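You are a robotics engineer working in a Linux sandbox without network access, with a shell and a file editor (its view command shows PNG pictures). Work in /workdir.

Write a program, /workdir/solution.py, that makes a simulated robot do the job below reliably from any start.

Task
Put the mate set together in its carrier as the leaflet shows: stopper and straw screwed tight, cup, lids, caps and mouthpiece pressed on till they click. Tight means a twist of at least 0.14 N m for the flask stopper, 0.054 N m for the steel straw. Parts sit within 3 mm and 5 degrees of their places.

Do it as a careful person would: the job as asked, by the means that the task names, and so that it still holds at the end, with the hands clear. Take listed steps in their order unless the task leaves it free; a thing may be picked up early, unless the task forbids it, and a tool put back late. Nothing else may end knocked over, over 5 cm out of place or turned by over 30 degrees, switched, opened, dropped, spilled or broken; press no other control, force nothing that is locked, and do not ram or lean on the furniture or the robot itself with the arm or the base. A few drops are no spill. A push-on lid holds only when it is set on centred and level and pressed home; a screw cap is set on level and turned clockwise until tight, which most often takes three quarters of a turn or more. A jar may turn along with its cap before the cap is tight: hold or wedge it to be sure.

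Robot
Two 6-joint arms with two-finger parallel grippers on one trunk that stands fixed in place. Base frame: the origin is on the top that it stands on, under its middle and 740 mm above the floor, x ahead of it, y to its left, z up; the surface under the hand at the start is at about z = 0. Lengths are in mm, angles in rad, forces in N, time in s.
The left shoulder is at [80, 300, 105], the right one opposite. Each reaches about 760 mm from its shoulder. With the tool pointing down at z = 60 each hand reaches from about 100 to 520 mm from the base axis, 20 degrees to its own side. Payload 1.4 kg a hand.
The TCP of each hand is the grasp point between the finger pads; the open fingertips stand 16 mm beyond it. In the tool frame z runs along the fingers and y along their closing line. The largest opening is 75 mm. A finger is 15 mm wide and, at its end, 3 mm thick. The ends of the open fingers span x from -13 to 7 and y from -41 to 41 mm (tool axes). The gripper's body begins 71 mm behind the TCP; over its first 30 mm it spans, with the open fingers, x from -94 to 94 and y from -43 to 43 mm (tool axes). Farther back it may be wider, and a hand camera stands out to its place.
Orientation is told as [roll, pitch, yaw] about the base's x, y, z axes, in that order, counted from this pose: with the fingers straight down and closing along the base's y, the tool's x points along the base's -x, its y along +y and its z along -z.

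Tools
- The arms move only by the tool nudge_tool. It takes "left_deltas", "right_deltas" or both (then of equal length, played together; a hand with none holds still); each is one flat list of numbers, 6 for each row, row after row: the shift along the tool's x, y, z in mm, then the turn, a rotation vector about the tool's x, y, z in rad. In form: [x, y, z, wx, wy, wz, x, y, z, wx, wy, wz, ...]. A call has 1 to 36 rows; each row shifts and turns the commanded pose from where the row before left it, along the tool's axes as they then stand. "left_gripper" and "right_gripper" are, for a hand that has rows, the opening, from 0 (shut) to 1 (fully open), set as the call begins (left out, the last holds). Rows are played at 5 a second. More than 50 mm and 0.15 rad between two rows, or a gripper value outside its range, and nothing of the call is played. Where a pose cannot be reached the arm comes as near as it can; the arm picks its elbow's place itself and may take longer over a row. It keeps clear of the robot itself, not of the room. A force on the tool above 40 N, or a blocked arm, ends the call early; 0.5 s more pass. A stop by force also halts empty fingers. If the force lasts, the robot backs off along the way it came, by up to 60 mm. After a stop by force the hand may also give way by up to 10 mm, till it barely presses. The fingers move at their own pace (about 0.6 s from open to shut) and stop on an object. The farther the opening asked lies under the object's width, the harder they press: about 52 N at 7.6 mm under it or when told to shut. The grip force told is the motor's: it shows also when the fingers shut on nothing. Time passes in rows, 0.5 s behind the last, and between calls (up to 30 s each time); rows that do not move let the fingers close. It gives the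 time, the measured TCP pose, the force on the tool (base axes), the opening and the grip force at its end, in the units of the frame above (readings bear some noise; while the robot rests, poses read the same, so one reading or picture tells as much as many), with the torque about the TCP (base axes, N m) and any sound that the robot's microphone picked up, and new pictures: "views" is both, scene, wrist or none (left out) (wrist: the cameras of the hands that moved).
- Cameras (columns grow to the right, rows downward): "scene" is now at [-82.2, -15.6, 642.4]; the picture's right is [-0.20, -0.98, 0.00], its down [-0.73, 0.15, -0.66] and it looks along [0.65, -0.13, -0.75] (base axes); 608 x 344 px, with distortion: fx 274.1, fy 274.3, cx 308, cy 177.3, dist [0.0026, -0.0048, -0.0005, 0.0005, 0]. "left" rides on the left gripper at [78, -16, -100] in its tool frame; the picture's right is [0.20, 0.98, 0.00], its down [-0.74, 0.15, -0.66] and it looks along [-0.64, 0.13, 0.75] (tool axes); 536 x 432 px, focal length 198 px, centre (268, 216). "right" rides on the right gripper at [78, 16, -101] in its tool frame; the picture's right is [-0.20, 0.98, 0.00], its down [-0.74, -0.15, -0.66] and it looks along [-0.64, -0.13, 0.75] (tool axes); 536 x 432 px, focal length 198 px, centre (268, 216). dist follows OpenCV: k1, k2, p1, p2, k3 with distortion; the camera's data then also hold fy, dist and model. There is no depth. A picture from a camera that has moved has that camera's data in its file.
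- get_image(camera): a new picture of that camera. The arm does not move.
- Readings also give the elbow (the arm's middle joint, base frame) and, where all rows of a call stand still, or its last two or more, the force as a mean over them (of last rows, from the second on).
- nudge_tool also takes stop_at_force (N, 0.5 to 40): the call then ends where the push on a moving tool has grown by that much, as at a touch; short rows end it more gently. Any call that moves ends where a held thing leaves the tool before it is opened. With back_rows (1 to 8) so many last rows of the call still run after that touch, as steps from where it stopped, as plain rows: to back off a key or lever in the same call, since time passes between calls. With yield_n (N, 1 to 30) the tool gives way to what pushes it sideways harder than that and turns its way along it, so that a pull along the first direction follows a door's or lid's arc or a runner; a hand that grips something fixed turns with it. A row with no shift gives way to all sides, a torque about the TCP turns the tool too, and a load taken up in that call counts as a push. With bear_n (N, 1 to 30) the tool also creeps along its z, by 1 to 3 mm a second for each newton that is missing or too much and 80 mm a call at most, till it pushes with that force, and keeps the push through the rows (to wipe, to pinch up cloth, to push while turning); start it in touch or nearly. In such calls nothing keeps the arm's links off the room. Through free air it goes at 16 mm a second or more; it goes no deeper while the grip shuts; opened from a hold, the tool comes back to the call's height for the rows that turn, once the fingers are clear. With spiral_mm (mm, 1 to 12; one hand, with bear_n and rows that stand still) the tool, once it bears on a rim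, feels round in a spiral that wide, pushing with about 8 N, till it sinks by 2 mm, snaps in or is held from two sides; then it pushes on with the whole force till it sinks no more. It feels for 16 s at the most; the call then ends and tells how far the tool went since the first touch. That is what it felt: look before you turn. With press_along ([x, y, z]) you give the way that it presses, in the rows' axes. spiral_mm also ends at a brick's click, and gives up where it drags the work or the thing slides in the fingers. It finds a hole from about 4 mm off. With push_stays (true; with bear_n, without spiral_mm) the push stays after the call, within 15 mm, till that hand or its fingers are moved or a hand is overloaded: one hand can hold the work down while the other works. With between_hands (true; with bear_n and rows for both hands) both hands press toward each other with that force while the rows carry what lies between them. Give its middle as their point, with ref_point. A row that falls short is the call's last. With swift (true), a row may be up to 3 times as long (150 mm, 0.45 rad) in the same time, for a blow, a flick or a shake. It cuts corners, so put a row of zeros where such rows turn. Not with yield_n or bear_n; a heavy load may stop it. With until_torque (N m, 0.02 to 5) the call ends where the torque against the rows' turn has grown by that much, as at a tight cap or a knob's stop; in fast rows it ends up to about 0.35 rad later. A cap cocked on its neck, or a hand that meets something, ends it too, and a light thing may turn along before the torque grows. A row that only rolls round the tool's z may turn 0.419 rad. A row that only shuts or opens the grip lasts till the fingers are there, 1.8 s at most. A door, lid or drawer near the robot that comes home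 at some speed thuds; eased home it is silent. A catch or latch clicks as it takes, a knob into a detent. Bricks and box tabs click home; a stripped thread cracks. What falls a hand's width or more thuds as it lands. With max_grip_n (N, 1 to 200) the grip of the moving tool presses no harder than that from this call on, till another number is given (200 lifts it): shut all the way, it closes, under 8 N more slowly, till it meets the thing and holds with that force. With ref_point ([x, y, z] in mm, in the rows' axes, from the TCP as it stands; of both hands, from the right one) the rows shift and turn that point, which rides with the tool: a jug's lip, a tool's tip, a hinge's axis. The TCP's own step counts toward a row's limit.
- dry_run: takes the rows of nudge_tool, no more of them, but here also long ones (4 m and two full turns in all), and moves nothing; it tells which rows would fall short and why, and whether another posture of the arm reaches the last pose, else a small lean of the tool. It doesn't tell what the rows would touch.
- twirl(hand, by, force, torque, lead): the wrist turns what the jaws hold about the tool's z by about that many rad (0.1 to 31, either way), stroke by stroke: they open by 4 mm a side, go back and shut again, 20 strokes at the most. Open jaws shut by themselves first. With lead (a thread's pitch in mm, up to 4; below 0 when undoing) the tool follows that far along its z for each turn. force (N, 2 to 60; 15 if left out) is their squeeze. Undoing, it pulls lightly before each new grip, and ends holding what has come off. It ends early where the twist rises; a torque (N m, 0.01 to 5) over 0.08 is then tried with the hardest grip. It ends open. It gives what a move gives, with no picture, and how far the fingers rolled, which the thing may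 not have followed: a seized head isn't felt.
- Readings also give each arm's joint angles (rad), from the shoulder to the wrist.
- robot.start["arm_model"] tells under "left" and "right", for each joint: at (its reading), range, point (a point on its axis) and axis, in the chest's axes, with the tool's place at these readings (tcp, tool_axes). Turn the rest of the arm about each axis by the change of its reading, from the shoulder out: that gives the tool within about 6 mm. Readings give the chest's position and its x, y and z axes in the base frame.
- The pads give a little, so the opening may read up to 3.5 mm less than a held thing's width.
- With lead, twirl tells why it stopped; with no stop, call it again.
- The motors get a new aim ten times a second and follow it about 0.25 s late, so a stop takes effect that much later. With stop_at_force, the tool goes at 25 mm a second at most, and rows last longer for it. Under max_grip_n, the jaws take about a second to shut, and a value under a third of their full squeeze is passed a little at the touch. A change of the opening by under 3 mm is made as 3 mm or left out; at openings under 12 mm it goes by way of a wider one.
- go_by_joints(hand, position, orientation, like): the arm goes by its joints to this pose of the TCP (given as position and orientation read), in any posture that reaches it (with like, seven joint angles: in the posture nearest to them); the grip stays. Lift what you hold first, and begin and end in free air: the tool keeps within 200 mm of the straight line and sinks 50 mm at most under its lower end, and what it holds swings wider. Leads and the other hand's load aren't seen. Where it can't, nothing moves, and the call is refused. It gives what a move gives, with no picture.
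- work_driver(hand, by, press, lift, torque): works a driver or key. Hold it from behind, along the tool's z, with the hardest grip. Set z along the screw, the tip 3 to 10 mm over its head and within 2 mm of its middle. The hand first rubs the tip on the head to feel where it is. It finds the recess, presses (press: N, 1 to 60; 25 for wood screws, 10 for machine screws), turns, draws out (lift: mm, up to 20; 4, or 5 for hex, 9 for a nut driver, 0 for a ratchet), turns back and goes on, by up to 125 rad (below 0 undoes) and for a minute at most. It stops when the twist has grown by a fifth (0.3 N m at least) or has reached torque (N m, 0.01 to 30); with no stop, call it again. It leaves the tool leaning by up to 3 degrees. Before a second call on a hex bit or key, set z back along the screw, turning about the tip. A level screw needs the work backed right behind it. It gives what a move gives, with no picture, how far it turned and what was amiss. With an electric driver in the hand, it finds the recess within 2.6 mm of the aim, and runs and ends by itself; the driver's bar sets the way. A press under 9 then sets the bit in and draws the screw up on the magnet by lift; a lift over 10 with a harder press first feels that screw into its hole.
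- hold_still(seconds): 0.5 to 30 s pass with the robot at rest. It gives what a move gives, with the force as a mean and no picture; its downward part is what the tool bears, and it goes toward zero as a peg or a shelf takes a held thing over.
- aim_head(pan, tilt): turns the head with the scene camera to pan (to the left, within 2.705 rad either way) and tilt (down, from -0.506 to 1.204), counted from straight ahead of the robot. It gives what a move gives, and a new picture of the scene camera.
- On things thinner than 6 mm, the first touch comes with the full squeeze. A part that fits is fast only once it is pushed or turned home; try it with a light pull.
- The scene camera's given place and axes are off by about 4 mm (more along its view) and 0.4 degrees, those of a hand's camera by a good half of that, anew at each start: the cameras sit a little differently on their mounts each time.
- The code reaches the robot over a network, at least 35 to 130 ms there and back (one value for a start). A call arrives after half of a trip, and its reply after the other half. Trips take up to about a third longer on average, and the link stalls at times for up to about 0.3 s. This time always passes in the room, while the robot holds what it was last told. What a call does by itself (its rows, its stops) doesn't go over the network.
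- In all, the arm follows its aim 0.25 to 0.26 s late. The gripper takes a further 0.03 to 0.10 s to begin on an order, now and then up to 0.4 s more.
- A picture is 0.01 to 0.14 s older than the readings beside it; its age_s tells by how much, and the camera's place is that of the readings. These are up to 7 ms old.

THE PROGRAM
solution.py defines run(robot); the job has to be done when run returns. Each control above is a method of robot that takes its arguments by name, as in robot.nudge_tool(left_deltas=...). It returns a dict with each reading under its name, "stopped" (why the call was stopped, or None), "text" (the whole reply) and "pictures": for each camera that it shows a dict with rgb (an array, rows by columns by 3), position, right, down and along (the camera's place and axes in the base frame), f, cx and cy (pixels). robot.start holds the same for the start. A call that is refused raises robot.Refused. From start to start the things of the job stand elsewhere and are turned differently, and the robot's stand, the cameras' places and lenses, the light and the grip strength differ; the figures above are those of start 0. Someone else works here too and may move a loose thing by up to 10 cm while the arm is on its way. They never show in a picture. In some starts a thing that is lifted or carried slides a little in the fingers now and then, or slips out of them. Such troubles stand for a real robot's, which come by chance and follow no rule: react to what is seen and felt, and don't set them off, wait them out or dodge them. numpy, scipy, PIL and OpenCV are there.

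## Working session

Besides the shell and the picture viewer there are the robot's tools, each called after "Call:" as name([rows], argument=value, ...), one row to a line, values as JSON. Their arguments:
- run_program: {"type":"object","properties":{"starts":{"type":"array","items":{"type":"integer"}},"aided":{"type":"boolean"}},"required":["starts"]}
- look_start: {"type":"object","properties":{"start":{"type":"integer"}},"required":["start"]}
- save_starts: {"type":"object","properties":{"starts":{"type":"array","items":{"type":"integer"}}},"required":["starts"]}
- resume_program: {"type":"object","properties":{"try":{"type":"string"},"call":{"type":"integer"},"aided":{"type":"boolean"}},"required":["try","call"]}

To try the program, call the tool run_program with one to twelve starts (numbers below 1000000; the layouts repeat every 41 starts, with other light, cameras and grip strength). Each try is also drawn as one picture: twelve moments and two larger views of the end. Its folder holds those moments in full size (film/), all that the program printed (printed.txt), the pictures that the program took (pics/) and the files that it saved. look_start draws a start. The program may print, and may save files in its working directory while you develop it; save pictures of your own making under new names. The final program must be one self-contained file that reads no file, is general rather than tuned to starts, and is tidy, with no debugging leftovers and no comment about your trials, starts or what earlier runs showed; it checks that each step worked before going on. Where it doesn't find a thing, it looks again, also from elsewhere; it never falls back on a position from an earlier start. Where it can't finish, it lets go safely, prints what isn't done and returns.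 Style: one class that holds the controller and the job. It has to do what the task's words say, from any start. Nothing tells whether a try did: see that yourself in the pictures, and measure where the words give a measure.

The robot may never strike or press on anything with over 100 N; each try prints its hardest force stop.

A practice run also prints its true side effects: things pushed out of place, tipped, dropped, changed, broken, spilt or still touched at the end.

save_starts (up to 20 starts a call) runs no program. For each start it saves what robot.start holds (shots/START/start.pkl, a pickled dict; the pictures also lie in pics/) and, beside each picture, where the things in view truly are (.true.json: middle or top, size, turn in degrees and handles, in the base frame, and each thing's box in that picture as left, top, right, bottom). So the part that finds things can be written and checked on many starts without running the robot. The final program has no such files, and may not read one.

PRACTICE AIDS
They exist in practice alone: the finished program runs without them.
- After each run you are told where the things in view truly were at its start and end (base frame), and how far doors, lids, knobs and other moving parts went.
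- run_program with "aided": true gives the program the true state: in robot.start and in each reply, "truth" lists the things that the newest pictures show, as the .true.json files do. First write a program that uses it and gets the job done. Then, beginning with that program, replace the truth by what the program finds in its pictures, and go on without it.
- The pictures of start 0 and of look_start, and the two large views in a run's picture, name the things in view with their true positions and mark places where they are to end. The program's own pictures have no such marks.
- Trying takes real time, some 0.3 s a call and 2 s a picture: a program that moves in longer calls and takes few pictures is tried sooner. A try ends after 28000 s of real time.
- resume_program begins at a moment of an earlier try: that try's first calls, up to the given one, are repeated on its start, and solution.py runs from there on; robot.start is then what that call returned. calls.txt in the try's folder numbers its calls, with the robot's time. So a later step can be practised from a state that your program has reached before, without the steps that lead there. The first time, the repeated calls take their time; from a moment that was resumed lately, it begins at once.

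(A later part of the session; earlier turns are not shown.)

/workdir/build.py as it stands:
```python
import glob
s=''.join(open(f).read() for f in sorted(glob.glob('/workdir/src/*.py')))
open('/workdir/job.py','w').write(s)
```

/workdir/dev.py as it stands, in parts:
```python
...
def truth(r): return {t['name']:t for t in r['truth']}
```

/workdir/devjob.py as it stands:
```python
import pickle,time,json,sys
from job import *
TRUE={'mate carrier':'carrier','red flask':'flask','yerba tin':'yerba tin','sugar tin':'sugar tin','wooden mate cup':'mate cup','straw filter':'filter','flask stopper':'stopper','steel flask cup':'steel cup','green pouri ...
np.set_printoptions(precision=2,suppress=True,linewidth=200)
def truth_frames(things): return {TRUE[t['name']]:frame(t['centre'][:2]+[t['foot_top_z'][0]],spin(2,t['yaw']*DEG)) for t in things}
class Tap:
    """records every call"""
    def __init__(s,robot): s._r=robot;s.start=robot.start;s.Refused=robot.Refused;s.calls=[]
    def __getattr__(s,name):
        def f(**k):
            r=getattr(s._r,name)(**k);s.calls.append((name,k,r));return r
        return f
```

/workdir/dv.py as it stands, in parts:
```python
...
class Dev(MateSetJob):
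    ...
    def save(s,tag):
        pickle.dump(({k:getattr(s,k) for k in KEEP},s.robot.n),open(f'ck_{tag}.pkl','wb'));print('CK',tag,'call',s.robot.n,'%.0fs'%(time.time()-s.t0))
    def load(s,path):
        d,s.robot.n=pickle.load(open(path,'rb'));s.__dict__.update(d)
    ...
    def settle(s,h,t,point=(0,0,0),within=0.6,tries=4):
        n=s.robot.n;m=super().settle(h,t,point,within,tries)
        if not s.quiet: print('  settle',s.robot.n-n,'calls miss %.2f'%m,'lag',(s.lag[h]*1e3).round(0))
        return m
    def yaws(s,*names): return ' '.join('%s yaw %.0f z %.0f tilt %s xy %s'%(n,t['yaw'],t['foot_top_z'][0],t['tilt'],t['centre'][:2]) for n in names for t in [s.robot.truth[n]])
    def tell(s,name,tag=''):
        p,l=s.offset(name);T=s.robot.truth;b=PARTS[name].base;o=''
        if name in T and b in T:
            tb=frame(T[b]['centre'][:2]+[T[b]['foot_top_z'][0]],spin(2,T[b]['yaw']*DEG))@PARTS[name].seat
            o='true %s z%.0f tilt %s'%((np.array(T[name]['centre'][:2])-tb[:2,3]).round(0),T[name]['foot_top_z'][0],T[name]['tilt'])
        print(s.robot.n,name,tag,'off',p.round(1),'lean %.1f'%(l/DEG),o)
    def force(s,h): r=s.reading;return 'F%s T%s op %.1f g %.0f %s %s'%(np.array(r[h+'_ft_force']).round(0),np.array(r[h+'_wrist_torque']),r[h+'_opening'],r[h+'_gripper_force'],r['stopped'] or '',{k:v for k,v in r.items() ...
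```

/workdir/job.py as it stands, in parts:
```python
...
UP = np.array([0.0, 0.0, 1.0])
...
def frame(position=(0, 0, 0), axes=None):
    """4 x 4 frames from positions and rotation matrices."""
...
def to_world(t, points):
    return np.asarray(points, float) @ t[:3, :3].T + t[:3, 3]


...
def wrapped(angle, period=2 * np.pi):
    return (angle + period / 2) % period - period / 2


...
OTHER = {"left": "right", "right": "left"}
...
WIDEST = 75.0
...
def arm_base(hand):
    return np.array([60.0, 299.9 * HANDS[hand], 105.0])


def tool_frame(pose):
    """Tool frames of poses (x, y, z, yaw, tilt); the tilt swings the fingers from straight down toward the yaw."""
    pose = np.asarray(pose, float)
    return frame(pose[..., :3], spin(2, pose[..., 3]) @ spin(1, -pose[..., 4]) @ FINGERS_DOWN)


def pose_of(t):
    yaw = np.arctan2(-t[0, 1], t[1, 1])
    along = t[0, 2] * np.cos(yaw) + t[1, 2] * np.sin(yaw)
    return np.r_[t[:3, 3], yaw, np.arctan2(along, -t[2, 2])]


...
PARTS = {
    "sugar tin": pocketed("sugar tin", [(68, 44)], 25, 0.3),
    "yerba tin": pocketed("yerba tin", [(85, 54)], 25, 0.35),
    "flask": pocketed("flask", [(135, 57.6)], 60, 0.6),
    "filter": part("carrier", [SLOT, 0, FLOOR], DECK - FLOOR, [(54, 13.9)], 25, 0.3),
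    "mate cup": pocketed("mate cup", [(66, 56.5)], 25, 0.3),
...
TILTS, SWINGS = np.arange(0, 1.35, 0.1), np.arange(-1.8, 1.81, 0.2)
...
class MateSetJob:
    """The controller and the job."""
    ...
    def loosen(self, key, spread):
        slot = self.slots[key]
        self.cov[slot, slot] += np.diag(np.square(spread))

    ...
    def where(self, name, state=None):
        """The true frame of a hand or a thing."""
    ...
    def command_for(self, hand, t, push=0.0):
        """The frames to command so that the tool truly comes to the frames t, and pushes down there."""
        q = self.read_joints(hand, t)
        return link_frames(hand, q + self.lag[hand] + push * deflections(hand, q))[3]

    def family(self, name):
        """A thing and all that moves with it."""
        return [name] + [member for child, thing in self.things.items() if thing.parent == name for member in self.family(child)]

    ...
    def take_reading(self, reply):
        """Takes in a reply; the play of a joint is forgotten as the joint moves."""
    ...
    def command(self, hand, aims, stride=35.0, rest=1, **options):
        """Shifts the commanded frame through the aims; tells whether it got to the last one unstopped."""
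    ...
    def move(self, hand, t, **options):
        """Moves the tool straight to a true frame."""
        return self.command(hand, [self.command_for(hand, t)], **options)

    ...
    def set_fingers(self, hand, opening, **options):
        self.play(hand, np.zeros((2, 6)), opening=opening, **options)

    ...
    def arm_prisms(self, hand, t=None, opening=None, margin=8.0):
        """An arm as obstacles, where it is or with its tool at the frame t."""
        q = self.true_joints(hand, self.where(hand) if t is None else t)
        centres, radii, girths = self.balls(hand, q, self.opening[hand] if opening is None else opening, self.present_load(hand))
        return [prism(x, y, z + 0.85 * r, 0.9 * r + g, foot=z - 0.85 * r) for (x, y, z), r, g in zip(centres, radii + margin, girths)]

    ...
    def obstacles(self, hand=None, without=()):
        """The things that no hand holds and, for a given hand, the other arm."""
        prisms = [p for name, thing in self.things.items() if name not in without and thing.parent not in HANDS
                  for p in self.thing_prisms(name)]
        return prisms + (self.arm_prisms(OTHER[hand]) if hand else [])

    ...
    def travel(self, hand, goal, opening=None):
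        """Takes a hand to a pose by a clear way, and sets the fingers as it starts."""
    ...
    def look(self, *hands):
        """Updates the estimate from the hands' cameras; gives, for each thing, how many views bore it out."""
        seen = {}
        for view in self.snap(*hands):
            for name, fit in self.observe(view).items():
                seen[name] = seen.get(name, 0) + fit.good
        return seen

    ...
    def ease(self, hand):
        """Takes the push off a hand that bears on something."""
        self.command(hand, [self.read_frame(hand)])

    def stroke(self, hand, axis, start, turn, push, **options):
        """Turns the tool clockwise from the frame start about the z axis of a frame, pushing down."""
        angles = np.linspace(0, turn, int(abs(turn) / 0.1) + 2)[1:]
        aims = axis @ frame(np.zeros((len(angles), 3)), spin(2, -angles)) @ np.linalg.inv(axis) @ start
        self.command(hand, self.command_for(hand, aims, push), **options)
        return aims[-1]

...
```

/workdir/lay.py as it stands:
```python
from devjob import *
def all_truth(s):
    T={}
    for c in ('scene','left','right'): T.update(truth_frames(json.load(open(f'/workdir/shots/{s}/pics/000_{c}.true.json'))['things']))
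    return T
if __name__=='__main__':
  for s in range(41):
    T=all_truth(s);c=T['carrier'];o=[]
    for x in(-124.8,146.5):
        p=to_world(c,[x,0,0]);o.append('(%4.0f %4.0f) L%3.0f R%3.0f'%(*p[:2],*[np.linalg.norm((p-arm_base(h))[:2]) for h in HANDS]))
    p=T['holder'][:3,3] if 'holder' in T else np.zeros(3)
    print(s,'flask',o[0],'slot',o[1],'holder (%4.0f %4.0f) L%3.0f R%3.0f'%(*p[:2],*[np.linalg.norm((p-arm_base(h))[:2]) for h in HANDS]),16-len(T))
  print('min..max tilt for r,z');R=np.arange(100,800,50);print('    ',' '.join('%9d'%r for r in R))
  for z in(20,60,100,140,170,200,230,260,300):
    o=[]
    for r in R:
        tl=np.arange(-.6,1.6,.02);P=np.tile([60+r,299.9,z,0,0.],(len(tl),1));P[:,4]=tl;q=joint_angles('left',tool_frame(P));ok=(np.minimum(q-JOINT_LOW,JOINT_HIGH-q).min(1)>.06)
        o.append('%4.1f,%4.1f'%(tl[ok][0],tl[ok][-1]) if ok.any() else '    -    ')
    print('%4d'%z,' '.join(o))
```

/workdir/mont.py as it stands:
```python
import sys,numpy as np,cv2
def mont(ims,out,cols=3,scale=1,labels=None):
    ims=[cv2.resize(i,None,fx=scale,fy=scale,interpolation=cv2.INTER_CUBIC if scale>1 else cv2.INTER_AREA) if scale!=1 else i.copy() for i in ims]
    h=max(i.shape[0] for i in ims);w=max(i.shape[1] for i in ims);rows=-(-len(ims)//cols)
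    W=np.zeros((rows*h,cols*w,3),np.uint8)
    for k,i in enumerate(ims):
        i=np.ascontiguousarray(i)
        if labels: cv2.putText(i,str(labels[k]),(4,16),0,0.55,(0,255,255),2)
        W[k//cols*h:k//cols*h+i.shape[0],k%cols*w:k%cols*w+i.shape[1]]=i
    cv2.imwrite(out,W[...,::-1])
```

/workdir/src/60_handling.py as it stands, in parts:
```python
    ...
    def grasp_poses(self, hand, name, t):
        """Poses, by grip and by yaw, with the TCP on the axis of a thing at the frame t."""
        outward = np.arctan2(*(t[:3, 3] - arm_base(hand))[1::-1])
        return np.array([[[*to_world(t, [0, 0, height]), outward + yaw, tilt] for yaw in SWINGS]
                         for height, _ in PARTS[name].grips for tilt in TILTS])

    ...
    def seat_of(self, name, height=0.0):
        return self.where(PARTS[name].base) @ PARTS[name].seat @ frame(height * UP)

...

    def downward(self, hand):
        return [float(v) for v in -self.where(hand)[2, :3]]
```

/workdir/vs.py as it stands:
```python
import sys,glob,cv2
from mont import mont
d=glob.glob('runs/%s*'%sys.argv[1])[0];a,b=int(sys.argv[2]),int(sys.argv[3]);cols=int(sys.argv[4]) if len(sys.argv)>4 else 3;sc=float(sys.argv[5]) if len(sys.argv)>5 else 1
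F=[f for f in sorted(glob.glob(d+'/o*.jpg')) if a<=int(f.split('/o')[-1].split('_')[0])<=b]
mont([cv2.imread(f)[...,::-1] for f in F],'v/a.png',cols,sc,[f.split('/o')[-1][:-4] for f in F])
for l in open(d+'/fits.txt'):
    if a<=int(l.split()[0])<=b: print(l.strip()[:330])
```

```bash
cd /workdir; head -42 runs/016_start0/printed.txt | cut -c1-200; python vs.py 016 195 215 3 1
```

```text
[[0 0 0 0 0 0 0 0 0 0 0 0 0 0 0 0 0 0 0]
 [0 0 0 0 0 0 0 0 0 0 0 0 0 0 0 0 0 0 0]
 [0 0 0 0 0 0 0 0 0 0 0 0 0 0 0 0 0 0 0]
 [0 0 0 0 0 0 0 0 0 0 0 0 0 0 0 0 0 0 0]
 [0 0 0 0 0 0 0 1 1 1 1 1 0 0 0 0 0 0 0]
 [0 0 0 0 0 1 1 1 1 1 1 1 1 0 0 0 0 0 0]
 [0 0 0 0 0 1 1 1 1 1 1 1 1 1 0 0 0 0 0]
 [0 0 0 0 1 1 1 1 1 1 1 1 1 1 0 0 0 0 0]
 [0 0 0 0 1 1 1 1 1 1 1 1 1 1 1 0 0 0 0]
 [0 0 0 0 1 1 1 1 1 1 1 1 1 1 1 0 0 0 0]
 [0 0 0 0 1 1 1 1 1 1 1 1 1 1 1 0 0 0 0]
 [0 0 0 0 1 1 1 1 1 1 1 1 1 1 1 0 0 0 0]
 [0 0 0 0 1 1 1 1 1 1 1 1 1 1 1 0 0 0 0]
 [0 0 0 0 1 1 1 1 1 1 1 1 1 1 0 0 0 0 0]]
  settle 2 calls miss 0.93 lag [  5.   7.   7. -10.  -5.   3.]
  settle 2 calls miss 1.52 lag [ 4.  5. -1. -5. -4.  1.]
stopper left [504.6 251.1  31.5  -0.1   0.5] [223.8 -18.6 217.3  -0.5   0.5] F[-0. -0. -1.] T[ 0.01 -0.04 -0.01] op 37.1 g 26  
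  settle 2 calls miss 0.87 lag [ 3. -8.  6. -9. -0.  2.]
  settle 2 calls miss 0.40 lag [ 2. -4.  4. -7. -4.  1.]
199 stopper ['left', 'right'] off [ 0.3  0.2 16.8] lean 0.3 true [0. 0.] z201 tilt 1
CK stopperup call 199 61s
200 stopper F[ 0. -1. -0.] T[-0.02  0.02  0.  ] op 37.1 g 25   off [ 0.3  0.4 14.4] lean 0.3 true [1. 0.] z199 tilt 1
201 stopper F[ 1. -2.  1.] T[-0.01  0.05 -0.03] op 37.1 g 26   off [ 0.5  0.4 10.9] lean 0.0 true [0. 0.] z195 tilt 1
202 stopper F[ 1. -2.  3.] T[0.03 0.07 0.01] op 37.1 g 25   off [0.3 0.4 9.5] lean 0.3 true [0. 0.] z194 tilt 0
203 stopper F[1. 0. 4.] T[0.06 0.14 0.  ] op 37.1 g 25   off [-0.5  0.5  9.4] lean 0.7 true [0. 0.] z194 tilt 0
204 stopper F[ 2. -1.  5.] T[0.23 0.19 0.01] op 37.1 g 25   off [-0.9  0.5  9.2] lean 0.9 true [0. 0.] z194 tilt 0
205 stopper  off [-0.5  0.6  9.2] lean 1.0 true [0. 0.] z194 tilt 0
CK stopperon call 205 70s
206 -0.89 z 228.4 F[ 0. -1.  4.] T[-0.07  0.02  0.05] op 37.1 g 25   stopper yaw -71 z 194 tilt 1 xy [222.0, -24.0] flask yaw 136 z 14 tilt 1 xy [223.0, -23.0]
207 -1.29 z 228.1 F[-2.  4. -3.] T[-0.2   0.05  0.02] op 37.1 g 25   stopper yaw -94 z 194 tilt 1 xy [221.0, -23.0] flask yaw 136 z 14 tilt 1 xy [222.0, -22.0]
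208 -1.69 z 227.9 F[-1. -0.  2.] T[-0.07  0.11  0.  ] op 37.1 g 25   stopper yaw -117 z 193 tilt 1 xy [221.0, -23.0] flask yaw 135 z 14 tilt 1 xy [222.0, -22.0]
209 -2.09 z 227.7 F[-2.  1.  2.] T[-0.01  0.06  0.02] op 37.1 g 25   stopper yaw -140 z 193 tilt 1 xy [220.0, -22.0] flask yaw 135 z 14 tilt 1 xy [222.0, -22.0]
regrip F[1. 0. 0.] T[-0.05  0.04 -0.02] op 37.1 g 23   stopper yaw -140 z 193 tilt 0 xy [223.0, -22.0] flask yaw 134 z 14 tilt 0 xy [223.0, -22.0]
214 -0.88 z 229.3 F[ 0. -1.  5.] T[0.   0.12 0.06] op 37.1 g 23   stopper yaw -162 z 193 tilt 1 xy [222.0, -23.0] flask yaw 134 z 14 tilt 1 xy [223.0, -22.0]
215 -1.28 z 229.3 F[-0. -2.  4.] T[0.04 0.12 0.08] op 37.1 g 24   stopper yaw 175 z 193 tilt 1 xy [221.0, -23.0] flask yaw 133 z 14 tilt 1 xy [222.0, -22.0]
216 -1.68 z 228.7 F[-1.  1.  2.] T[0.07 0.12 0.07] op 37.1 g 24   stopper yaw 152 z 193 tilt 1 xy [220.0, -22.0] flask yaw 131 z 14 tilt 1 xy [222.0, -22.0]
217 -2.09 z 228.7 F[-0.  1.  1.] T[-0.03  0.12  0.03] op 37.1 g 24   stopper yaw 129 z 193 tilt 1 xy [220.0, -23.0] flask yaw 131 z 14 tilt 1 xy [222.0, -23.0]
regrip F[ 0.  0. -0.] T[ 0.03 -0.04  0.01] op 37.1 g 23   stopper yaw 128 z 193 tilt 0 xy [223.0, -23.0] flask yaw 131 z 14 tilt 0 xy [223.0, -23.0]
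222 -0.88 z 230.9 F[ 1. -4.  8.] T[0.07 0.14 0.08] op 37.1 g 23   stopper yaw 106 z 192 tilt 0 xy [222.0, -23.0] flask yaw 131 z 14 tilt 0 xy [223.0, -23.0]
223 -1.28 z 230.7 F[ 1. -0.  5.] T[-0.01  0.11  0.05] op 37.1 g 23   stopper yaw 83 z 192 tilt 1 xy [222.0, -23.0] flask yaw 130 z 14 tilt 1 xy [223.0, -23.0]
224 -1.68 z 230.3 F[ 0. -2.  6.] T[0.04 0.1  0.07] op 37.1 g 24   stopper yaw 60 z 192 tilt 1 xy [221.0, -23.0] flask yaw 130 z 14 tilt 1 xy [222.0, -23.0]
225 -2.09 z 230.0 F[-1.  1.  1.] T[-0.03  0.11  0.06] op 37.1 g 23   stopper yaw 37 z 192 tilt 1 xy [221.0, -23.0] flask yaw 130 z 14 tilt 1 xy [222.0, -23.0]
196 left leaflet:40/0.93/1.4 carrier:160/0.64/0.3 flask:133/0.69/0.6 stopper:82/0.62/0.7 yerba tin:139/0.50/0.6! sugar tin:101/0.53/0.5 mate cup:129/0.76/0.1 steel cup:112/0.51/0.1! holder:95/0.67/0.5 filter:50/0.70/0.3 green lid:85/0.58/1.2 straw:110/0.51/0.2! green cap:21/0.88/0.4 mouthpiece:61/0.63/0.5
196 right leaflet:90/0.82/0.9 flask:126/0.65/0.5 mate cup:33/0.78/0.8 stopper:51/0.69/0.5 steel cup:60/0.88/0.4 yellow lid:58/0.71/0.5 filter:32/0.90/0.6 green lid:108/0.67/0.7 green cap:40/0.95/0.7
199 left leaflet:41/0.98/0.7 carrier:158/0.64/0.7 flask:133/0.69/0.5 stopper:82/0.66/0.5 yerba tin:139/0.51/0.8! sugar tin:100/0.58/0.6 mate cup:130/0.79/0.5 steel cup:112/0.48/0.3! holder:95/0.64/0.9 filter:46/0.61/0.8 green lid:90/0.62/1.0 straw:110/0.48/0.1! green cap:21/0.89/0.5 mouthpiece:61/0.65/0.6
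199 right leaflet:90/0.81/0.9 flask:107/0.67/0.4 mate cup:34/0.78/0.6 stopper:49/0.65/0.4 steel cup:60/0.89/0.5 yellow lid:58/0.72/0.4 filter:32/0.87/0.6 green lid:108/0.68/0.4 green cap:40/0.95/0.4
205 left leaflet:42/0.91/0.2 carrier:159/0.63/0.9 flask:130/0.67/2.4 stopper:70/0.65/0.4 yerba tin:129/0.55/1.7 sugar tin:98/0.59/0.3 mate cup:131/0.77/0.4 steel cup:109/0.47/0.2! holder:94/0.62/0.8 filter:43/0.61/0.7 green lid:85/0.61/1.1 straw:108/0.48/0.4! green cap:22/0.87/0.5 mouthpiece:61/0.67/0.3
205 right leaflet:90/0.81/1.4 flask:105/0.66/1.7 mate cup:34/0.81/0.3 stopper:36/0.73/0.4 steel cup:60/0.85/0.3 yellow lid:58/0.68/0.4 filter:32/0.90/0.8 green lid:108/0.67/0.5 green cap:40/0.96/0.6
```

View /workdir/v/a.png

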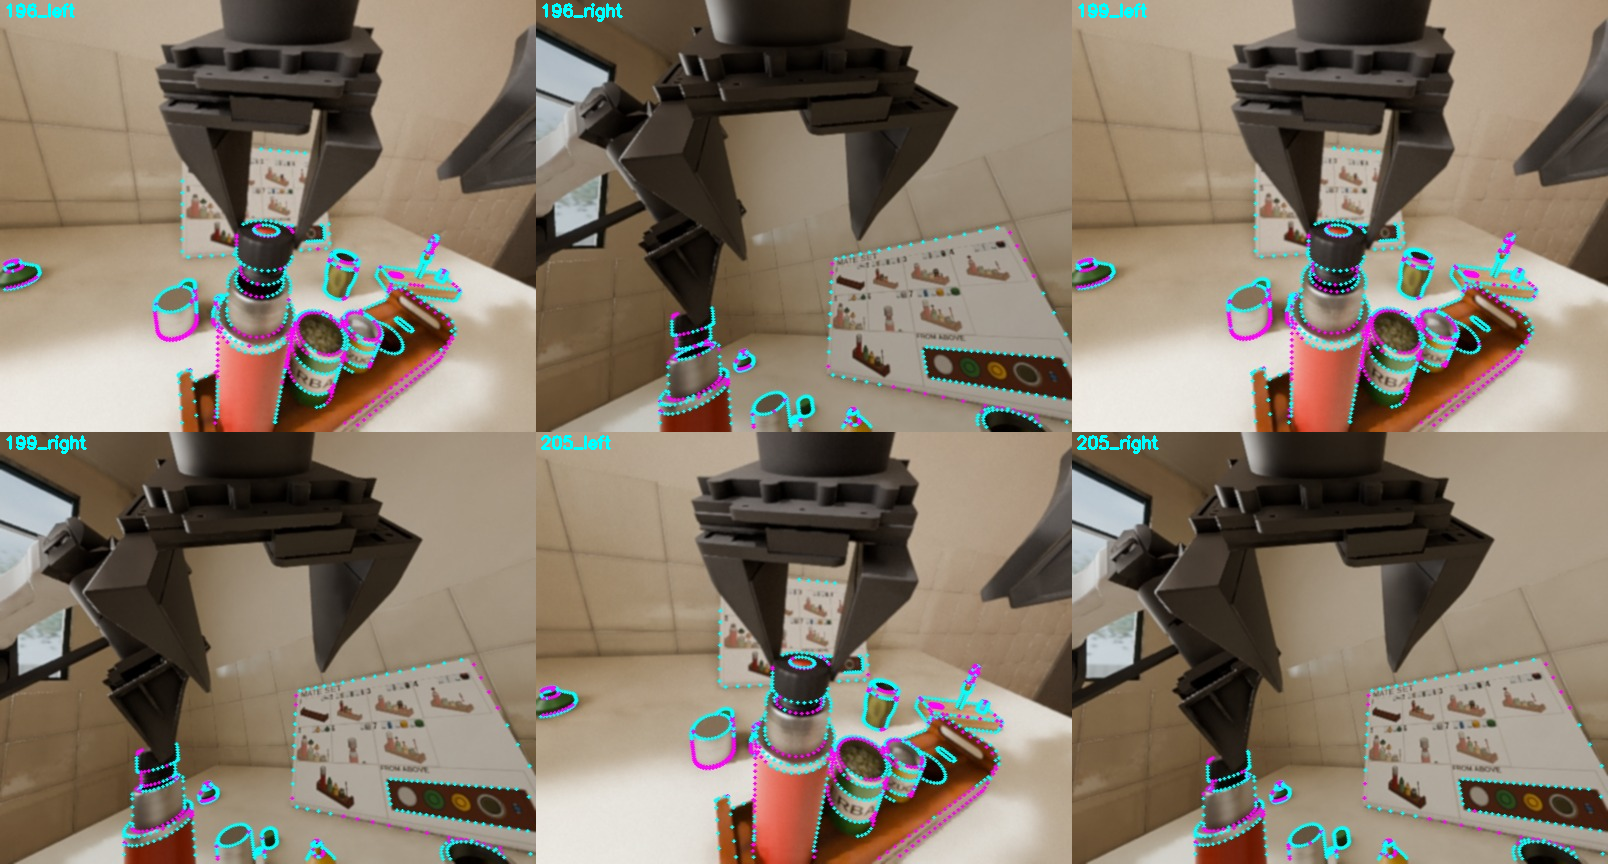

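```bash
cd /workdir; python - <<'E'
p='src/60_handling.py';s=open(p).read()
a=s.index("    def downward")
s=s[:a]+'''    def sweep(self, hand, name, prisms, tilts=TILTS):
        """The merit, the first pose and the turn of the best stroke by which a hand can turn a part on its seat."""
        poses = self.grasp_poses(hand, name, self.seat_of(name, 3))[np.isin(TILTS, tilts)]
        free = self.room(hand, tool_frame(poses), PARTS[name].grips[0][1] + 12, prisms, enough=10) > 3
        best = (-99, None, 0)
        for row, flags in zip(poses, free):
            run = 0
            for pose, flag in zip(row, flags):
                run = (run + 1) * flag
                turn = (min(run, 11) - 1) * 0.2
                merit = min(turn, 1.6) + 0.2 * turn - 1.5 * abs(pose[4] - PARTS[name].tilt) - 0.1 * abs(pose[3] - turn / 2 - row[len(row) // 2, 3])
                if run > 2 and merit > best[0]:
                    best = (merit, pose, turn)
        return best

    def holds(self, hand, name):
        """The ways in which a hand can hold a part's base from the side while the other turns the part, the best first."""
        base = PARTS[name].base
        t, things = self.where(base), self.obstacles(without=self.family(base) + [name])
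        outward = np.arctan2(*(t[:3, 3] - arm_base(hand))[1::-1])
        poses = np.array([[*to_world(t, [0, 0, height]), outward + yaw, tilt]
                          for height in (95, 115, 135) for tilt in np.arange(0.9, 1.75, 0.15) for yaw in SWINGS])
        room = np.min([self.room(hand, tool_frame(poses) @ frame(-back * UP), WIDEST, things, enough=12) for back in (0, 25, 55)], 0)
        ways = []
        for k in self.rng.permutation(np.flatnonzero(room > 4))[:60]:
            merit, pose, turn = self.sweep(OTHER[hand], name, things + self.arm_prisms(hand, tool_frame(poses[k]), WIDEST))
            if turn:
                ways.append(SimpleNamespace(merit=merit + room[k] / 20, hold=poses[k], start=pose, turn=turn))
        return sorted(ways, key=lambda way: -way.merit)
'''
open(p,'w').write(s)
E
python build.py; cat t6.py
```

```text
from lay import *
for s in map(int,sys.argv[1:]):
    if s==24: continue
    class Rb: start=pickle.load(open(f'shots/{s}/start.pkl','rb'));Refused=Exception
    J=MateSetJob(Rb);T=all_truth(s);o=[];t0=time.time()
    for n,t in T.items(): J.put(n,t if n not in STORED else T['holder']@STORED[n],[1]*6)
    for n,p in PARTS.items():
        w=''
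        if n in T:
          for k in range(3):
            try: leg=J.plan(n)
            except Setback: w+='FAIL';break
            w+='%s%.0f/%.0f'%(leg.hand[0].upper(),leg.pick[4]*10,leg.merit)
            if leg.seated: break
            w+='>';J.put(n,leg.end,[1]*6)
        J.put(n,J.where(p.base)@p.seat,[1]*6,p.base);o.append(n[:1]+n.split()[-1][:2]+':'+w)
    print(s,' '.join(o),'%.0fs'%(time.time()-t0),flush=True)
```

```bash
cd /workdir; cat > t8.py <<'E'
from lay import *
for s in map(int,sys.argv[1:]):
    if s==24: continue
    class Rb: start=pickle.load(open(f'shots/{s}/start.pkl','rb'));Refused=Exception
    J=MateSetJob(Rb);T=all_truth(s);o=[];t0=time.time()
    for n,t in T.items(): J.put(n,t if n not in STORED else T['holder']@STORED[n],[1]*6)
    for n,p in list(PARTS.items())[:7]: J.put(n,J.where(p.base)@p.seat,[1]*6,p.base)
    for h in HANDS:
        w=J.holds(h,'stopper')
        o.append('%s: '%h[0]+('%.1f hold z%.0f t%.2f work t%.1f turn %.1f'%(w[0].merit,w[0].hold[2],w[0].hold[4],w[0].start[4],w[0].turn) if w else '-'))
    for h in HANDS:
        m,p,t=J.sweep(h,'straw',J.obstacles(without=['straw','stopper']));o.append('straw %s '%h[0]+('t%.1f %.1f'%(p[4],t) if t else '-'))
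    print(s,J.where('flask')[:2,3].round(0),' | '.join(o),'%.0fs'%(time.time()-t0),flush=True)
E
export OMP_NUM_THREADS=1; python t8.py $(seq 0 20) > o1.txt & python t8.py $(seq 21 40) > o2.txt; wait; cat o1.txt o2.txt
```

```text
0 [222. -21.] l: 2.6 hold z129 t1.35 work t0.5 turn 2.0 | r: 2.6 hold z149 t1.50 work t0.5 turn 2.0 | straw l t1.0 1.2 | straw r t0.1 2.0 2s
1 [415. -56.] l: 2.4 hold z149 t1.65 work t0.6 turn 1.6 | r: 2.1 hold z149 t1.65 work t0.8 turn 1.6 | straw l t0.1 2.0 | straw r t0.1 2.0 2s
2 [383. -36.] l: 2.3 hold z149 t1.65 work t0.5 turn 1.4 | r: 2.2 hold z129 t1.50 work t0.7 turn 1.6 | straw l t0.1 2.0 | straw r t1.0 1.6 2s
3 [222. 128.] l: 2.4 hold z109 t1.35 work t0.6 turn 1.6 | r: 2.5 hold z129 t1.35 work t0.5 turn 1.6 | straw l t0.3 1.6 | straw r t0.1 2.0 2s
4 [385.   9.] l: 2.4 hold z149 t1.65 work t0.6 turn 1.6 | r: 2.4 hold z149 t1.65 work t0.6 turn 1.6 | straw l t0.4 2.0 | straw r t0.4 1.8 2s
5 [ 249. -334.] l: 1.4 hold z149 t1.65 work t0.5 turn 1.0 | r: - | straw l t0.2 2.0 | straw r t0.1 2.0 0s
6 [124. -23.] l: 2.6 hold z149 t1.50 work t0.5 turn 1.8 | r: 2.2 hold z129 t1.35 work t0.5 turn 1.4 | straw l t0.4 2.0 | straw r t0.3 2.0 2s
7 [192. 166.] l: - | r: 2.5 hold z129 t1.35 work t0.5 turn 1.6 | straw l t0.2 1.6 | straw r t0.1 2.0 1s
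8 [271. -70.] l: 2.6 hold z129 t1.35 work t0.5 turn 2.0 | r: 2.4 hold z149 t1.50 work t0.6 turn 1.6 | straw l t0.1 2.0 | straw r t0.4 2.0 3s
9 [155. -78.] l: 2.6 hold z129 t1.50 work t0.5 turn 2.0 | r: 1.9 hold z149 t1.35 work t0.6 turn 1.2 | straw l t0.6 1.6 | straw r t0.3 2.0 2s
10 [154.  60.] l: 2.1 hold z149 t1.35 work t0.6 turn 1.4 | r: 2.6 hold z149 t1.50 work t0.5 turn 2.0 | straw l t0.4 1.6 | straw r t0.3 2.0 2s
11 [314. -77.] l: 2.6 hold z149 t1.65 work t0.5 turn 2.0 | r: 2.1 hold z149 t1.50 work t0.6 turn 1.4 | straw l t1.3 0.6 | straw r t0.1 2.0 2s
12 [ 181. -347.] l: - | r: - | straw l t0.2 1.6 | straw r t0.1 2.0 0s
13 [ 253. -230.] l: 2.3 hold z149 t1.65 work t0.5 turn 1.4 | r: - | straw l t0.1 2.0 | straw r t0.2 2.0 1s
14 [133.  25.] l: 2.2 hold z129 t1.35 work t0.5 turn 1.4 | r: 2.6 hold z149 t1.50 work t0.5 turn 1.8 | straw l t0.3 1.6 | straw r t0.3 1.6 2s
15 [274. 153.] l: 2.1 hold z109 t1.35 work t0.8 turn 1.6 | r: 2.6 hold z149 t1.65 work t0.5 turn 2.0 | straw l t0.4 1.6 | straw r t0.1 2.0 2s
16 [195. 165.] l: - | r: 2.5 hold z149 t1.50 work t0.5 turn 1.6 | straw l t0.3 2.0 | straw r t0.1 2.0 1s
17 [ 192. -174.] l: 2.2 hold z149 t1.35 work t0.7 turn 1.6 | r: - | straw l t0.1 2.0 | straw r t0.2 1.6 1s
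18 [428.  42.] l: 2.1 hold z129 t1.50 work t0.8 turn 1.6 | r: 2.4 hold z149 t1.50 work t0.6 turn 1.6 | straw l t0.1 2.0 | straw r t0.1 2.0 2s
19 [ 213. -263.] l: 2.0 hold z129 t1.35 work t0.5 turn 1.2 | r: - | straw l t0.1 2.0 | straw r t0.1 2.0 1s
20 [ 319. -275.] l: 2.1 hold z149 t1.50 work t0.4 turn 1.4 | r: 0.4 hold z109 t1.35 work t1.1 turn 0.6 | straw l t0.2 2.0 | straw r t0.2 2.0 2s
21 [227. 142.] l: 1.6 hold z109 t1.35 work t0.7 turn 1.4 | r: 2.5 hold z129 t1.35 work t0.5 turn 1.6 | straw l t0.3 2.0 | straw r t0.1 2.0 2s
22 [297. 187.] l: 1.5 hold z109 t1.35 work t1.0 turn 1.4 | r: 2.6 hold z149 t1.50 work t0.5 turn 2.0 | straw l t0.2 2.0 | straw r t0.1 2.0 2s
23 [ 203. -187.] l: 2.5 hold z149 t1.65 work t0.5 turn 1.6 | r: - | straw l - | straw r t0.1 2.0 1s
25 [ 293. -189.] l: 2.6 hold z129 t1.35 work t0.5 turn 1.8 | r: 1.5 hold z109 t1.35 work t1.0 turn 1.4 | straw l t0.1 2.0 | straw r t0.2 2.0 2s
26 [251. 216.] l: - | r: 2.4 hold z129 t1.35 work t0.5 turn 1.6 | straw l t0.1 1.6 | straw r t0.1 2.0 1s
27 [413. -64.] l: 2.2 hold z129 t1.50 work t0.6 turn 1.6 | r: 2.1 hold z149 t1.65 work t0.8 turn 1.6 | straw l t0.1 2.0 | straw r t0.1 2.0 2s
28 [ 178. -169.] l: 2.1 hold z149 t1.50 work t0.6 turn 1.4 | r: - | straw l t0.1 2.0 | straw r t0.3 2.0 1s
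29 [254. -86.] l: 2.6 hold z129 t1.50 work t0.5 turn 2.0 | r: 2.0 hold z149 t1.50 work t0.7 turn 1.6 | straw l t1.2 0.4 | straw r t0.1 2.0 2s
30 [178. 204.] l: - | r: 2.0 hold z149 t1.50 work t0.5 turn 1.2 | straw l t0.1 2.0 | straw r t0.1 2.0 1s
31 [370.  64.] l: 2.2 hold z149 t1.50 work t0.7 turn 1.6 | r: 2.5 hold z149 t1.65 work t0.5 turn 1.6 | straw l t0.1 1.0 | straw r t0.2 1.0 2s
32 [ 271. -361.] l: 2.0 hold z149 t1.50 work t0.4 turn 1.6 | r: - | straw l t0.2 1.6 | straw r t0.1 2.0 1s
33 [ 210. -117.] l: 2.5 hold z149 t1.50 work t0.5 turn 1.6 | r: 2.4 hold z109 t1.35 work t0.6 turn 1.6 | straw l t0.1 2.0 | straw r t0.4 1.6 2s
34 [ 250. -321.] l: 2.3 hold z149 t1.50 work t0.5 turn 1.6 | r: - | straw l t0.2 2.0 | straw r t0.1 2.0 1s
35 [214. -77.] l: 2.6 hold z129 t1.50 work t0.5 turn 2.0 | r: 2.5 hold z129 t1.35 work t0.5 turn 1.6 | straw l t0.3 1.6 | straw r t0.7 1.6 2s
36 [172. -87.] l: 2.6 hold z129 t1.35 work t0.5 turn 2.0 | r: 2.5 hold z129 t1.35 work t0.5 turn 1.6 | straw l t0.1 2.0 | straw r t0.5 1.6 2s
37 [184. 213.] l: - | r: 2.0 hold z149 t1.50 work t0.5 turn 1.2 | straw l t0.2 2.0 | straw r t0.1 2.0 1s
38 [ 234. -111.] l: 2.6 hold z129 t1.35 work t0.5 turn 2.0 | r: 2.3 hold z149 t1.50 work t0.6 turn 1.6 | straw l t0.1 2.0 | straw r t0.4 1.6 2s
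39 [ 234. -159.] l: 2.4 hold z149 t1.50 work t0.4 turn 1.6 | r: 1.6 hold z109 t1.35 work t0.7 turn 1.4 | straw l t0.1 2.0 | straw r t0.3 1.6 2s
40 [275. -11.] l: 2.6 hold z149 t1.65 work t0.5 turn 2.0 | r: 2.5 hold z149 t1.50 work t0.5 turn 1.6 | straw l t1.0 1.2 | straw r t0.1 2.0 2s
```

```bash
cd /workdir; cat > solution.py <<'E'
import sys
sys.path.insert(0,'/workdir')
from dv import *
def run(robot):
    J=Dev(robot);J.load('/workdir/runs/016_start0/ck_stopperon.pkl');J.take_reading(robot.start)
    name='stopper';leg=pickle.load(open('/workdir/runs/016_start0/leg.pkl','rb'));h=leg.hand
    J.ease(h);J.put(name,J.where(name),[.5,.5,1,.01,.01,0],'flask');J.lag[h]*=0
    def at(yaw): return tool_frame([*to_world(J.where(name),[0,0,31.5]),yaw,0.5])
    def rep(): print(J.robot.n,'%.2f z %.1f'%(pose_of(J.where(h))[3],J.where(h)[2,3]),J.force(h),J.yaws('stopper','flask').replace('tilt','t'))
    y0=leg.place[3]
    for s in range(14):
        axis=J.seat_of(name);f0=J.robot.truth['flask']['yaw']
        t=J.stroke(h,axis,at(y0),1.6,4);rep()
        J.things[name].local[2,3]-=3*1.6/6.28
        J.move(h,at(y0-1.6));J.set_fingers(h,47);J.stroke(h,axis,at(y0-1.6),-1.6,0)
        if s%3==2: J.loosen(name,[0,0,1,0,0,0]);J.look('left','right');J.tell(name)
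        J.set_fingers(h,0,max_grip_n=25)
        if abs(wrapped(J.robot.truth['flask']['yaw']-f0,360))>20: break
    J.save('down')
    for push in (4,12,20):
        t=at(y0);J.move(h,t);J.command(h,[J.command_for(h,t,push)],stride=4);rep()
        for k in range(3): t=J.stroke(h,axis,t,0.15,push);rep()
        y0-=0.45
E
```

```text
(no output)
```

Call:
resume_program(try="016_start0", call=205, aided=true)

```text
start 0: the program ran to its end; ended at 569 s after 80 calls; force stops 0; side effects: ms stopper is still touched; picture: runs/017_start0/film.png
truly, at the start (base frame, mm): mate carrier middle [239.0, -145.0, 37.0], turned -82.0 degrees; red flask middle [608.0, 150.0, 93.0], turned -174.0 degrees; yerba tin middle [319.0, 141.0, 50.0], turned -108.0 degrees; sugar tin middle [524.0, -549.0, 39.0], turned 8.0 degrees; wooden mate cup middle [383.0, -258.0, 44.0], turned -99.0 degrees; straw filter middle [364.0, -11.0, 26.0], turned 33.0 degrees; flask stopper middle [505.0, 247.0, 16.0], turned -27.0 degrees; steel flask cup middle [377.0, 55.0, 27.0], turned 104.0 degrees; green pouring lid middle [543.0, 339.0, 21.0], turned -67.0 degrees; green spout cap middle [451.0, 42.0, 9.0], turned -159.0 degrees; yellow pouring lid middle [421.0, -75.0, 21.0], turned 120.0 degrees; yellow spout cap middle [463.0, -324.0, 9.0], turned -69.0 degrees; steel straw middle [353.0, -457.0, 72.0], turned -112.0 degrees; blue mouthpiece middle [334.0, -503.0, 42.0], turned -112.0 degrees; straw holder middle [353.0, -457.0, 20.0], turned -22.0 degrees; leaflet middle [652.0, -155.0, 133.0], turned -92.0 degrees
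truly, at the end (base frame, mm): mate carrier middle [239.0, -145.0, 37.0], turned -82.0 degrees; red flask middle [222.0, -23.0, 106.0], turned 45.0 degrees; yerba tin middle [233.0, -98.0, 64.0], turned -143.0 degrees; sugar tin middle [242.0, -169.0, 53.0], turned 72.0 degrees; wooden mate cup middle [383.0, -258.0, 44.0], turned -99.0 degrees; straw filter middle [364.0, -11.0, 26.0], turned 33.0 degrees; flask stopper middle [222.0, -23.0, 201.0], turned -138.0 degrees; steel flask cup middle [377.0, 55.0, 27.0], turned 104.0 degrees; green pouring lid middle [543.0, 339.0, 21.0], turned -67.0 degrees; green spout cap middle [451.0, 42.0, 9.0], turned -159.0 degrees; yellow pouring lid middle [421.0, -75.0, 21.0], turned 120.0 degrees; steel straw middle [353.0, -457.0, 72.0], turned -112.0 degrees; blue mouthpiece middle [334.0, -503.0, 42.0], turned -112.0 degrees; straw holder middle [353.0, -457.0, 20.0], turned -22.0 degrees
xy [221.0, -23.0] flask yaw 124 z 14 t 1 xy [222.0, -23.0]
253 stopper  off [ 0.2 -0.4  2.5] lean 0.7 true [0. 0.] z187 tilt 0
255 -2.09 z 219.6 F[-1.  1.  2.] T[0.02 0.1  0.05] op 36.5 g 23   stopper yaw 119 z 187 t 1 xy [220.0, -23.0] flask yaw 124 z 14 t 1 xy [221.0, -23.0]
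260 -2.09 z 218.4 F[-1.  2.  2.] T[-0.03  0.04  0.05] op 36.5 g 23   stopper yaw 27 z 186 t 1 xy [221.0, -23.0] flask yaw 122 z 14 t 1 xy [222.0, -23.0]
265 -2.08 z 218.8 F[-1.  1.  1.] T[-0.03  0.03  0.08] op 36.5 g 21   stopper yaw -64 z 185 t 1 xy [221.0, -23.0] flask yaw 102 z 14 t 1 xy [222.0, -23.0]
269 stopper  off [ 0.3 -0.3  0.2] lean 0.7 true [0. 0.] z185 tilt 0
CK down call 270 154s
272 -0.50 z 217.7 F[0. 0. 2.] T[ 0.02  0.04 -0.04] op 36.5 g 22   stopper yaw -64 z 185 t 0 xy [222.0, -23.0] flask yaw 101 z 14 t 0 xy [222.0, -23.0]
273 -0.63 z 218.4 F[ 1. -2.  6.] T[0.08 0.11 0.1 ] op 36.5 g 22   stopper yaw -72 z 185 t 1 xy [221.0, -23.0] flask yaw 94 z 14 t 1 xy [222.0, -23.0]
274 -0.78 z 218.0 F[-2.  1.  1.] T[-0.02  0.15  0.12] op 36.5 g 21   stopper yaw -80 z 185 t 1 xy [221.0, -23.0] flask yaw 85 z 14 t 0 xy [222.0, -23.0]
275 -0.93 z 218.2 F[ 0. -0.  3.] T[0.02 0.11 0.12] op 36.5 g 22   stopper yaw -89 z 185 t 0 xy [222.0, -23.0] flask yaw 77 z 14 t 0 xy [222.0, -23.0]
277 -0.94 z 216.6 F[ 1.  2. 10.] T[0.02 0.15 0.01] op 36.5 g 21   stopper yaw -89 z 185 t 0 xy [222.0, -23.0] flask yaw 77 z 14 t 0 xy [223.0, -23.0]
278 -1.07 z 216.4 F[-0.  0. 10.] T[-0.09  0.15  0.17] op 36.5 g 21   stopper yaw -96 z 185 t 0 xy [222.0, -23.0] flask yaw 76 z 14 t 0 xy [223.0, -23.0]
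279 -1.22 z 217.0 F[-0. -0. 12.] T[-0.08  0.18  0.19] op 36.5 g 21   stopper yaw -105 z 185 t 0 xy [222.0, -24.0] flask yaw 71 z 14 t 0 xy [222.0, -23.0]
280 -1.37 z 216.4 F[-1.  2. 11.] T[-0.05  0.21  0.17] op 36.5 g 21   stopper yaw -113 z 185 t 0 xy [222.0, -23.0] flask yaw 63 z 14 t 0 xy [222.0, -23.0]
282 -1.39 z 214.8 F[ 0.  1. 18.] T[-0.04  0.17 -0.01] op 36.5 g 21   stopper yaw -115 z 185 t 0 xy [223.0, -23.0] flask yaw 62 z 14 t 0 xy [223.0, -23.0]
283 -1.51 z 214.7 F[-2.  0. 18.] T[0.02 0.15 0.25] op 36.5 g 21   stopper yaw -121 z 185 t 0 xy [223.0, -23.0] flask yaw 60 z 14 t 0 xy [223.0, -23.0]
284 -1.67 z 214.7 F[-2.  0. 17.] T[0.   0.07 0.21] op 36.5 g 21   stopper yaw -129 z 185 t 0 xy [222.0, -23.0] flask yaw 52 z 14 t 0 xy [222.0, -23.0]
285 -1.83 z 214.6 F[-1.  1. 17.] T[-0.04 -0.03  0.22] op 36.5 g 26   stopper yaw -138 z 185 t 0 xy [222.0, -23.0] flask yaw 45 z 14 t 0 xy [222.0, -23.0]
```

```bash
cd /workdir; head -22 runs/017_start0/printed.txt | cut -c1-200
```

```text
207 -2.09 z 227.3 F[-2.  1.  0.] T[-0.07  0.06  0.06] op 37.1 g 25   stopper yaw -140 z 193 t 0 xy [221.0, -22.0] flask yaw 134 z 14 t 0 xy [222.0, -22.0]
212 -2.09 z 225.4 F[0. 1. 4.] T[0.   0.12 0.04] op 37.1 g 24   stopper yaw 129 z 193 t 1 xy [221.0, -23.0] flask yaw 131 z 14 t 0 xy [222.0, -23.0]
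217 -2.09 z 224.7 F[-1.  2.  2.] T[-0.02  0.07  0.07] op 37.1 g 23   stopper yaw 38 z 192 t 1 xy [221.0, -23.0] flask yaw 131 z 14 t 1 xy [222.0, -23.0]
221 stopper  off [ 0.2 -0.3  7.2] lean 0.5 true [0. 0.] z192 tilt 0
223 -2.09 z 223.9 F[-3.  3.  0.] T[-0.02  0.04  0.1 ] op 37.1 g 23   stopper yaw -53 z 191 t 1 xy [220.0, -23.0] flask yaw 129 z 14 t 1 xy [222.0, -23.0]
228 -2.08 z 224.0 F[-2.  2.  3.] T[0.07 0.05 0.  ] op 36.8 g 23   stopper yaw -145 z 190 t 1 xy [221.0, -23.0] flask yaw 128 z 14 t 1 xy [222.0, -23.0]
233 -2.09 z 222.4 F[-2.  3. -1.] T[-0.08  0.    0.04] op 36.8 g 23   stopper yaw 124 z 190 t 1 xy [221.0, -23.0] flask yaw 127 z 14 t 1 xy [222.0, -23.0]
237 stopper  off [ 0.2 -0.3  4.9] lean 0.6 true [0. 0.] z190 tilt 0
239 -2.09 z 221.2 F[-1.  2.  0.] T[-0.07 -0.01  0.07] op 36.8 g 23   stopper yaw 33 z 189 t 0 xy [221.0, -23.0] flask yaw 126 z 14 t 0 xy [222.0, -23.0]
244 -2.09 z 220.8 F[-0.  2.  2.] T[-0.02  0.03  0.03] op 36.8 g 26   stopper yaw -59 z 188 t 1 xy [221.0, -24.0] flask yaw 125 z 14 t 0 xy [222.0, -23.0]
249 -2.08 z 220.4 F[-1.  1.  1.] T[-0.05  0.02  0.1 ] op 36.8 g 23   stopper yaw -150 z 187 t 1 xy [221.0, -23.0] flask yaw 124 z 14 t 1 xy [222.0, -23.0]
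253 stopper  off [ 0.2 -0.4  2.5] lean 0.7 true [0. 0.] z187 tilt 0
255 -2.09 z 219.6 F[-1.  1.  2.] T[0.02 0.1  0.05] op 36.5 g 23   stopper yaw 119 z 187 t 1 xy [220.0, -23.0] flask yaw 124 z 14 t 1 xy [221.0, -23.0]
260 -2.09 z 218.4 F[-1.  2.  2.] T[-0.03  0.04  0.05] op 36.5 g 23   stopper yaw 27 z 186 t 1 xy [221.0, -23.0] flask yaw 122 z 14 t 1 xy [222.0, -23.0]
265 -2.08 z 218.8 F[-1.  1.  1.] T[-0.03  0.03  0.08] op 36.5 g 21   stopper yaw -64 z 185 t 1 xy [221.0, -23.0] flask yaw 102 z 14 t 1 xy [222.0, -23.0]
269 stopper  off [ 0.3 -0.3  0.2] lean 0.7 true [0. 0.] z185 tilt 0
CK down call 270 154s
272 -0.50 z 217.7 F[0. 0. 2.] T[ 0.02  0.04 -0.04] op 36.5 g 22   stopper yaw -64 z 185 t 0 xy [222.0, -23.0] flask yaw 101 z 14 t 0 xy [222.0, -23.0]
273 -0.63 z 218.4 F[ 1. -2.  6.] T[0.08 0.11 0.1 ] op 36.5 g 22   stopper yaw -72 z 185 t 1 xy [221.0, -23.0] flask yaw 94 z 14 t 1 xy [222.0, -23.0]
274 -0.78 z 218.0 F[-2.  1.  1.] T[-0.02  0.15  0.12] op 36.5 g 21   stopper yaw -80 z 185 t 1 xy [221.0, -23.0] flask yaw 85 z 14 t 0 xy [222.0, -23.0]
275 -0.93 z 218.2 F[ 0. -0.  3.] T[0.02 0.11 0.12] op 36.5 g 22   stopper yaw -89 z 185 t 0 xy [222.0, -23.0] flask yaw 77 z 14 t 0 xy [222.0, -23.0]
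277 -0.94 z 216.6 F[ 1.  2. 10.] T[0.02 0.15 0.01] op 36.5 g 21   stopper yaw -89 z 185 t 0 xy [222.0, -23.0] flask yaw 77 z 14 t 0 xy [223.0, -23.0]
```

```bash
cd /workdir
cat > solution.py <<'E'
import sys
sys.path.insert(0,'/workdir')
from dv import *
def run(robot):
    J=Dev(robot);J.load('/workdir/runs/017_start0/ck_down.pkl');J.take_reading(robot.start)
    name='stopper';h='left';o='right'
    J.set_fingers(h,49)
    w=J.holds(o,name)[0];print(w)
    def at(yaw): return tool_frame([*to_world(J.where(name),[0,0,31.5]),yaw,w.start[4]])
    def rep(): print(J.robot.n,'%.2f z %.1f'%(pose_of(J.where(h))[3],J.where(h)[2,3]),J.force(h),'|',J.force(o),'rel %.0f'%wrapped(J.robot.truth['stopper']['yaw']-J.robot.truth['flask']['yaw'],360),J.yaws('flask'))
    y0=w.start[3];J.move(h,at(y0))
    J.travel(o,pose_of(tool_frame(w.hold)@frame(-55*UP)),WIDEST);J.look(o)
    t=tool_frame([*to_world(J.where('flask'),[0,0,w.hold[2]-14]),*w.hold[3:]])
    J.settle(o,t@frame(-50*UP),within=1,tries=2);J.move(o,t,stride=10);J.set_fingers(o,0,max_grip_n=40);J.look(h,o);rep();J.save('held')
    for s in range(2):
        J.set_fingers(h,0,max_grip_n=25 if s==0 else 60);t=at(y0);axis=J.seat_of(name)
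        for k in range(10): t=J.stroke(h,axis,t,0.15,4);rep()
        J.move(h,t);J.set_fingers(h,49);rep();J.stroke(h,axis,t,-1.5,0)
E
```

```text
(no output)
```

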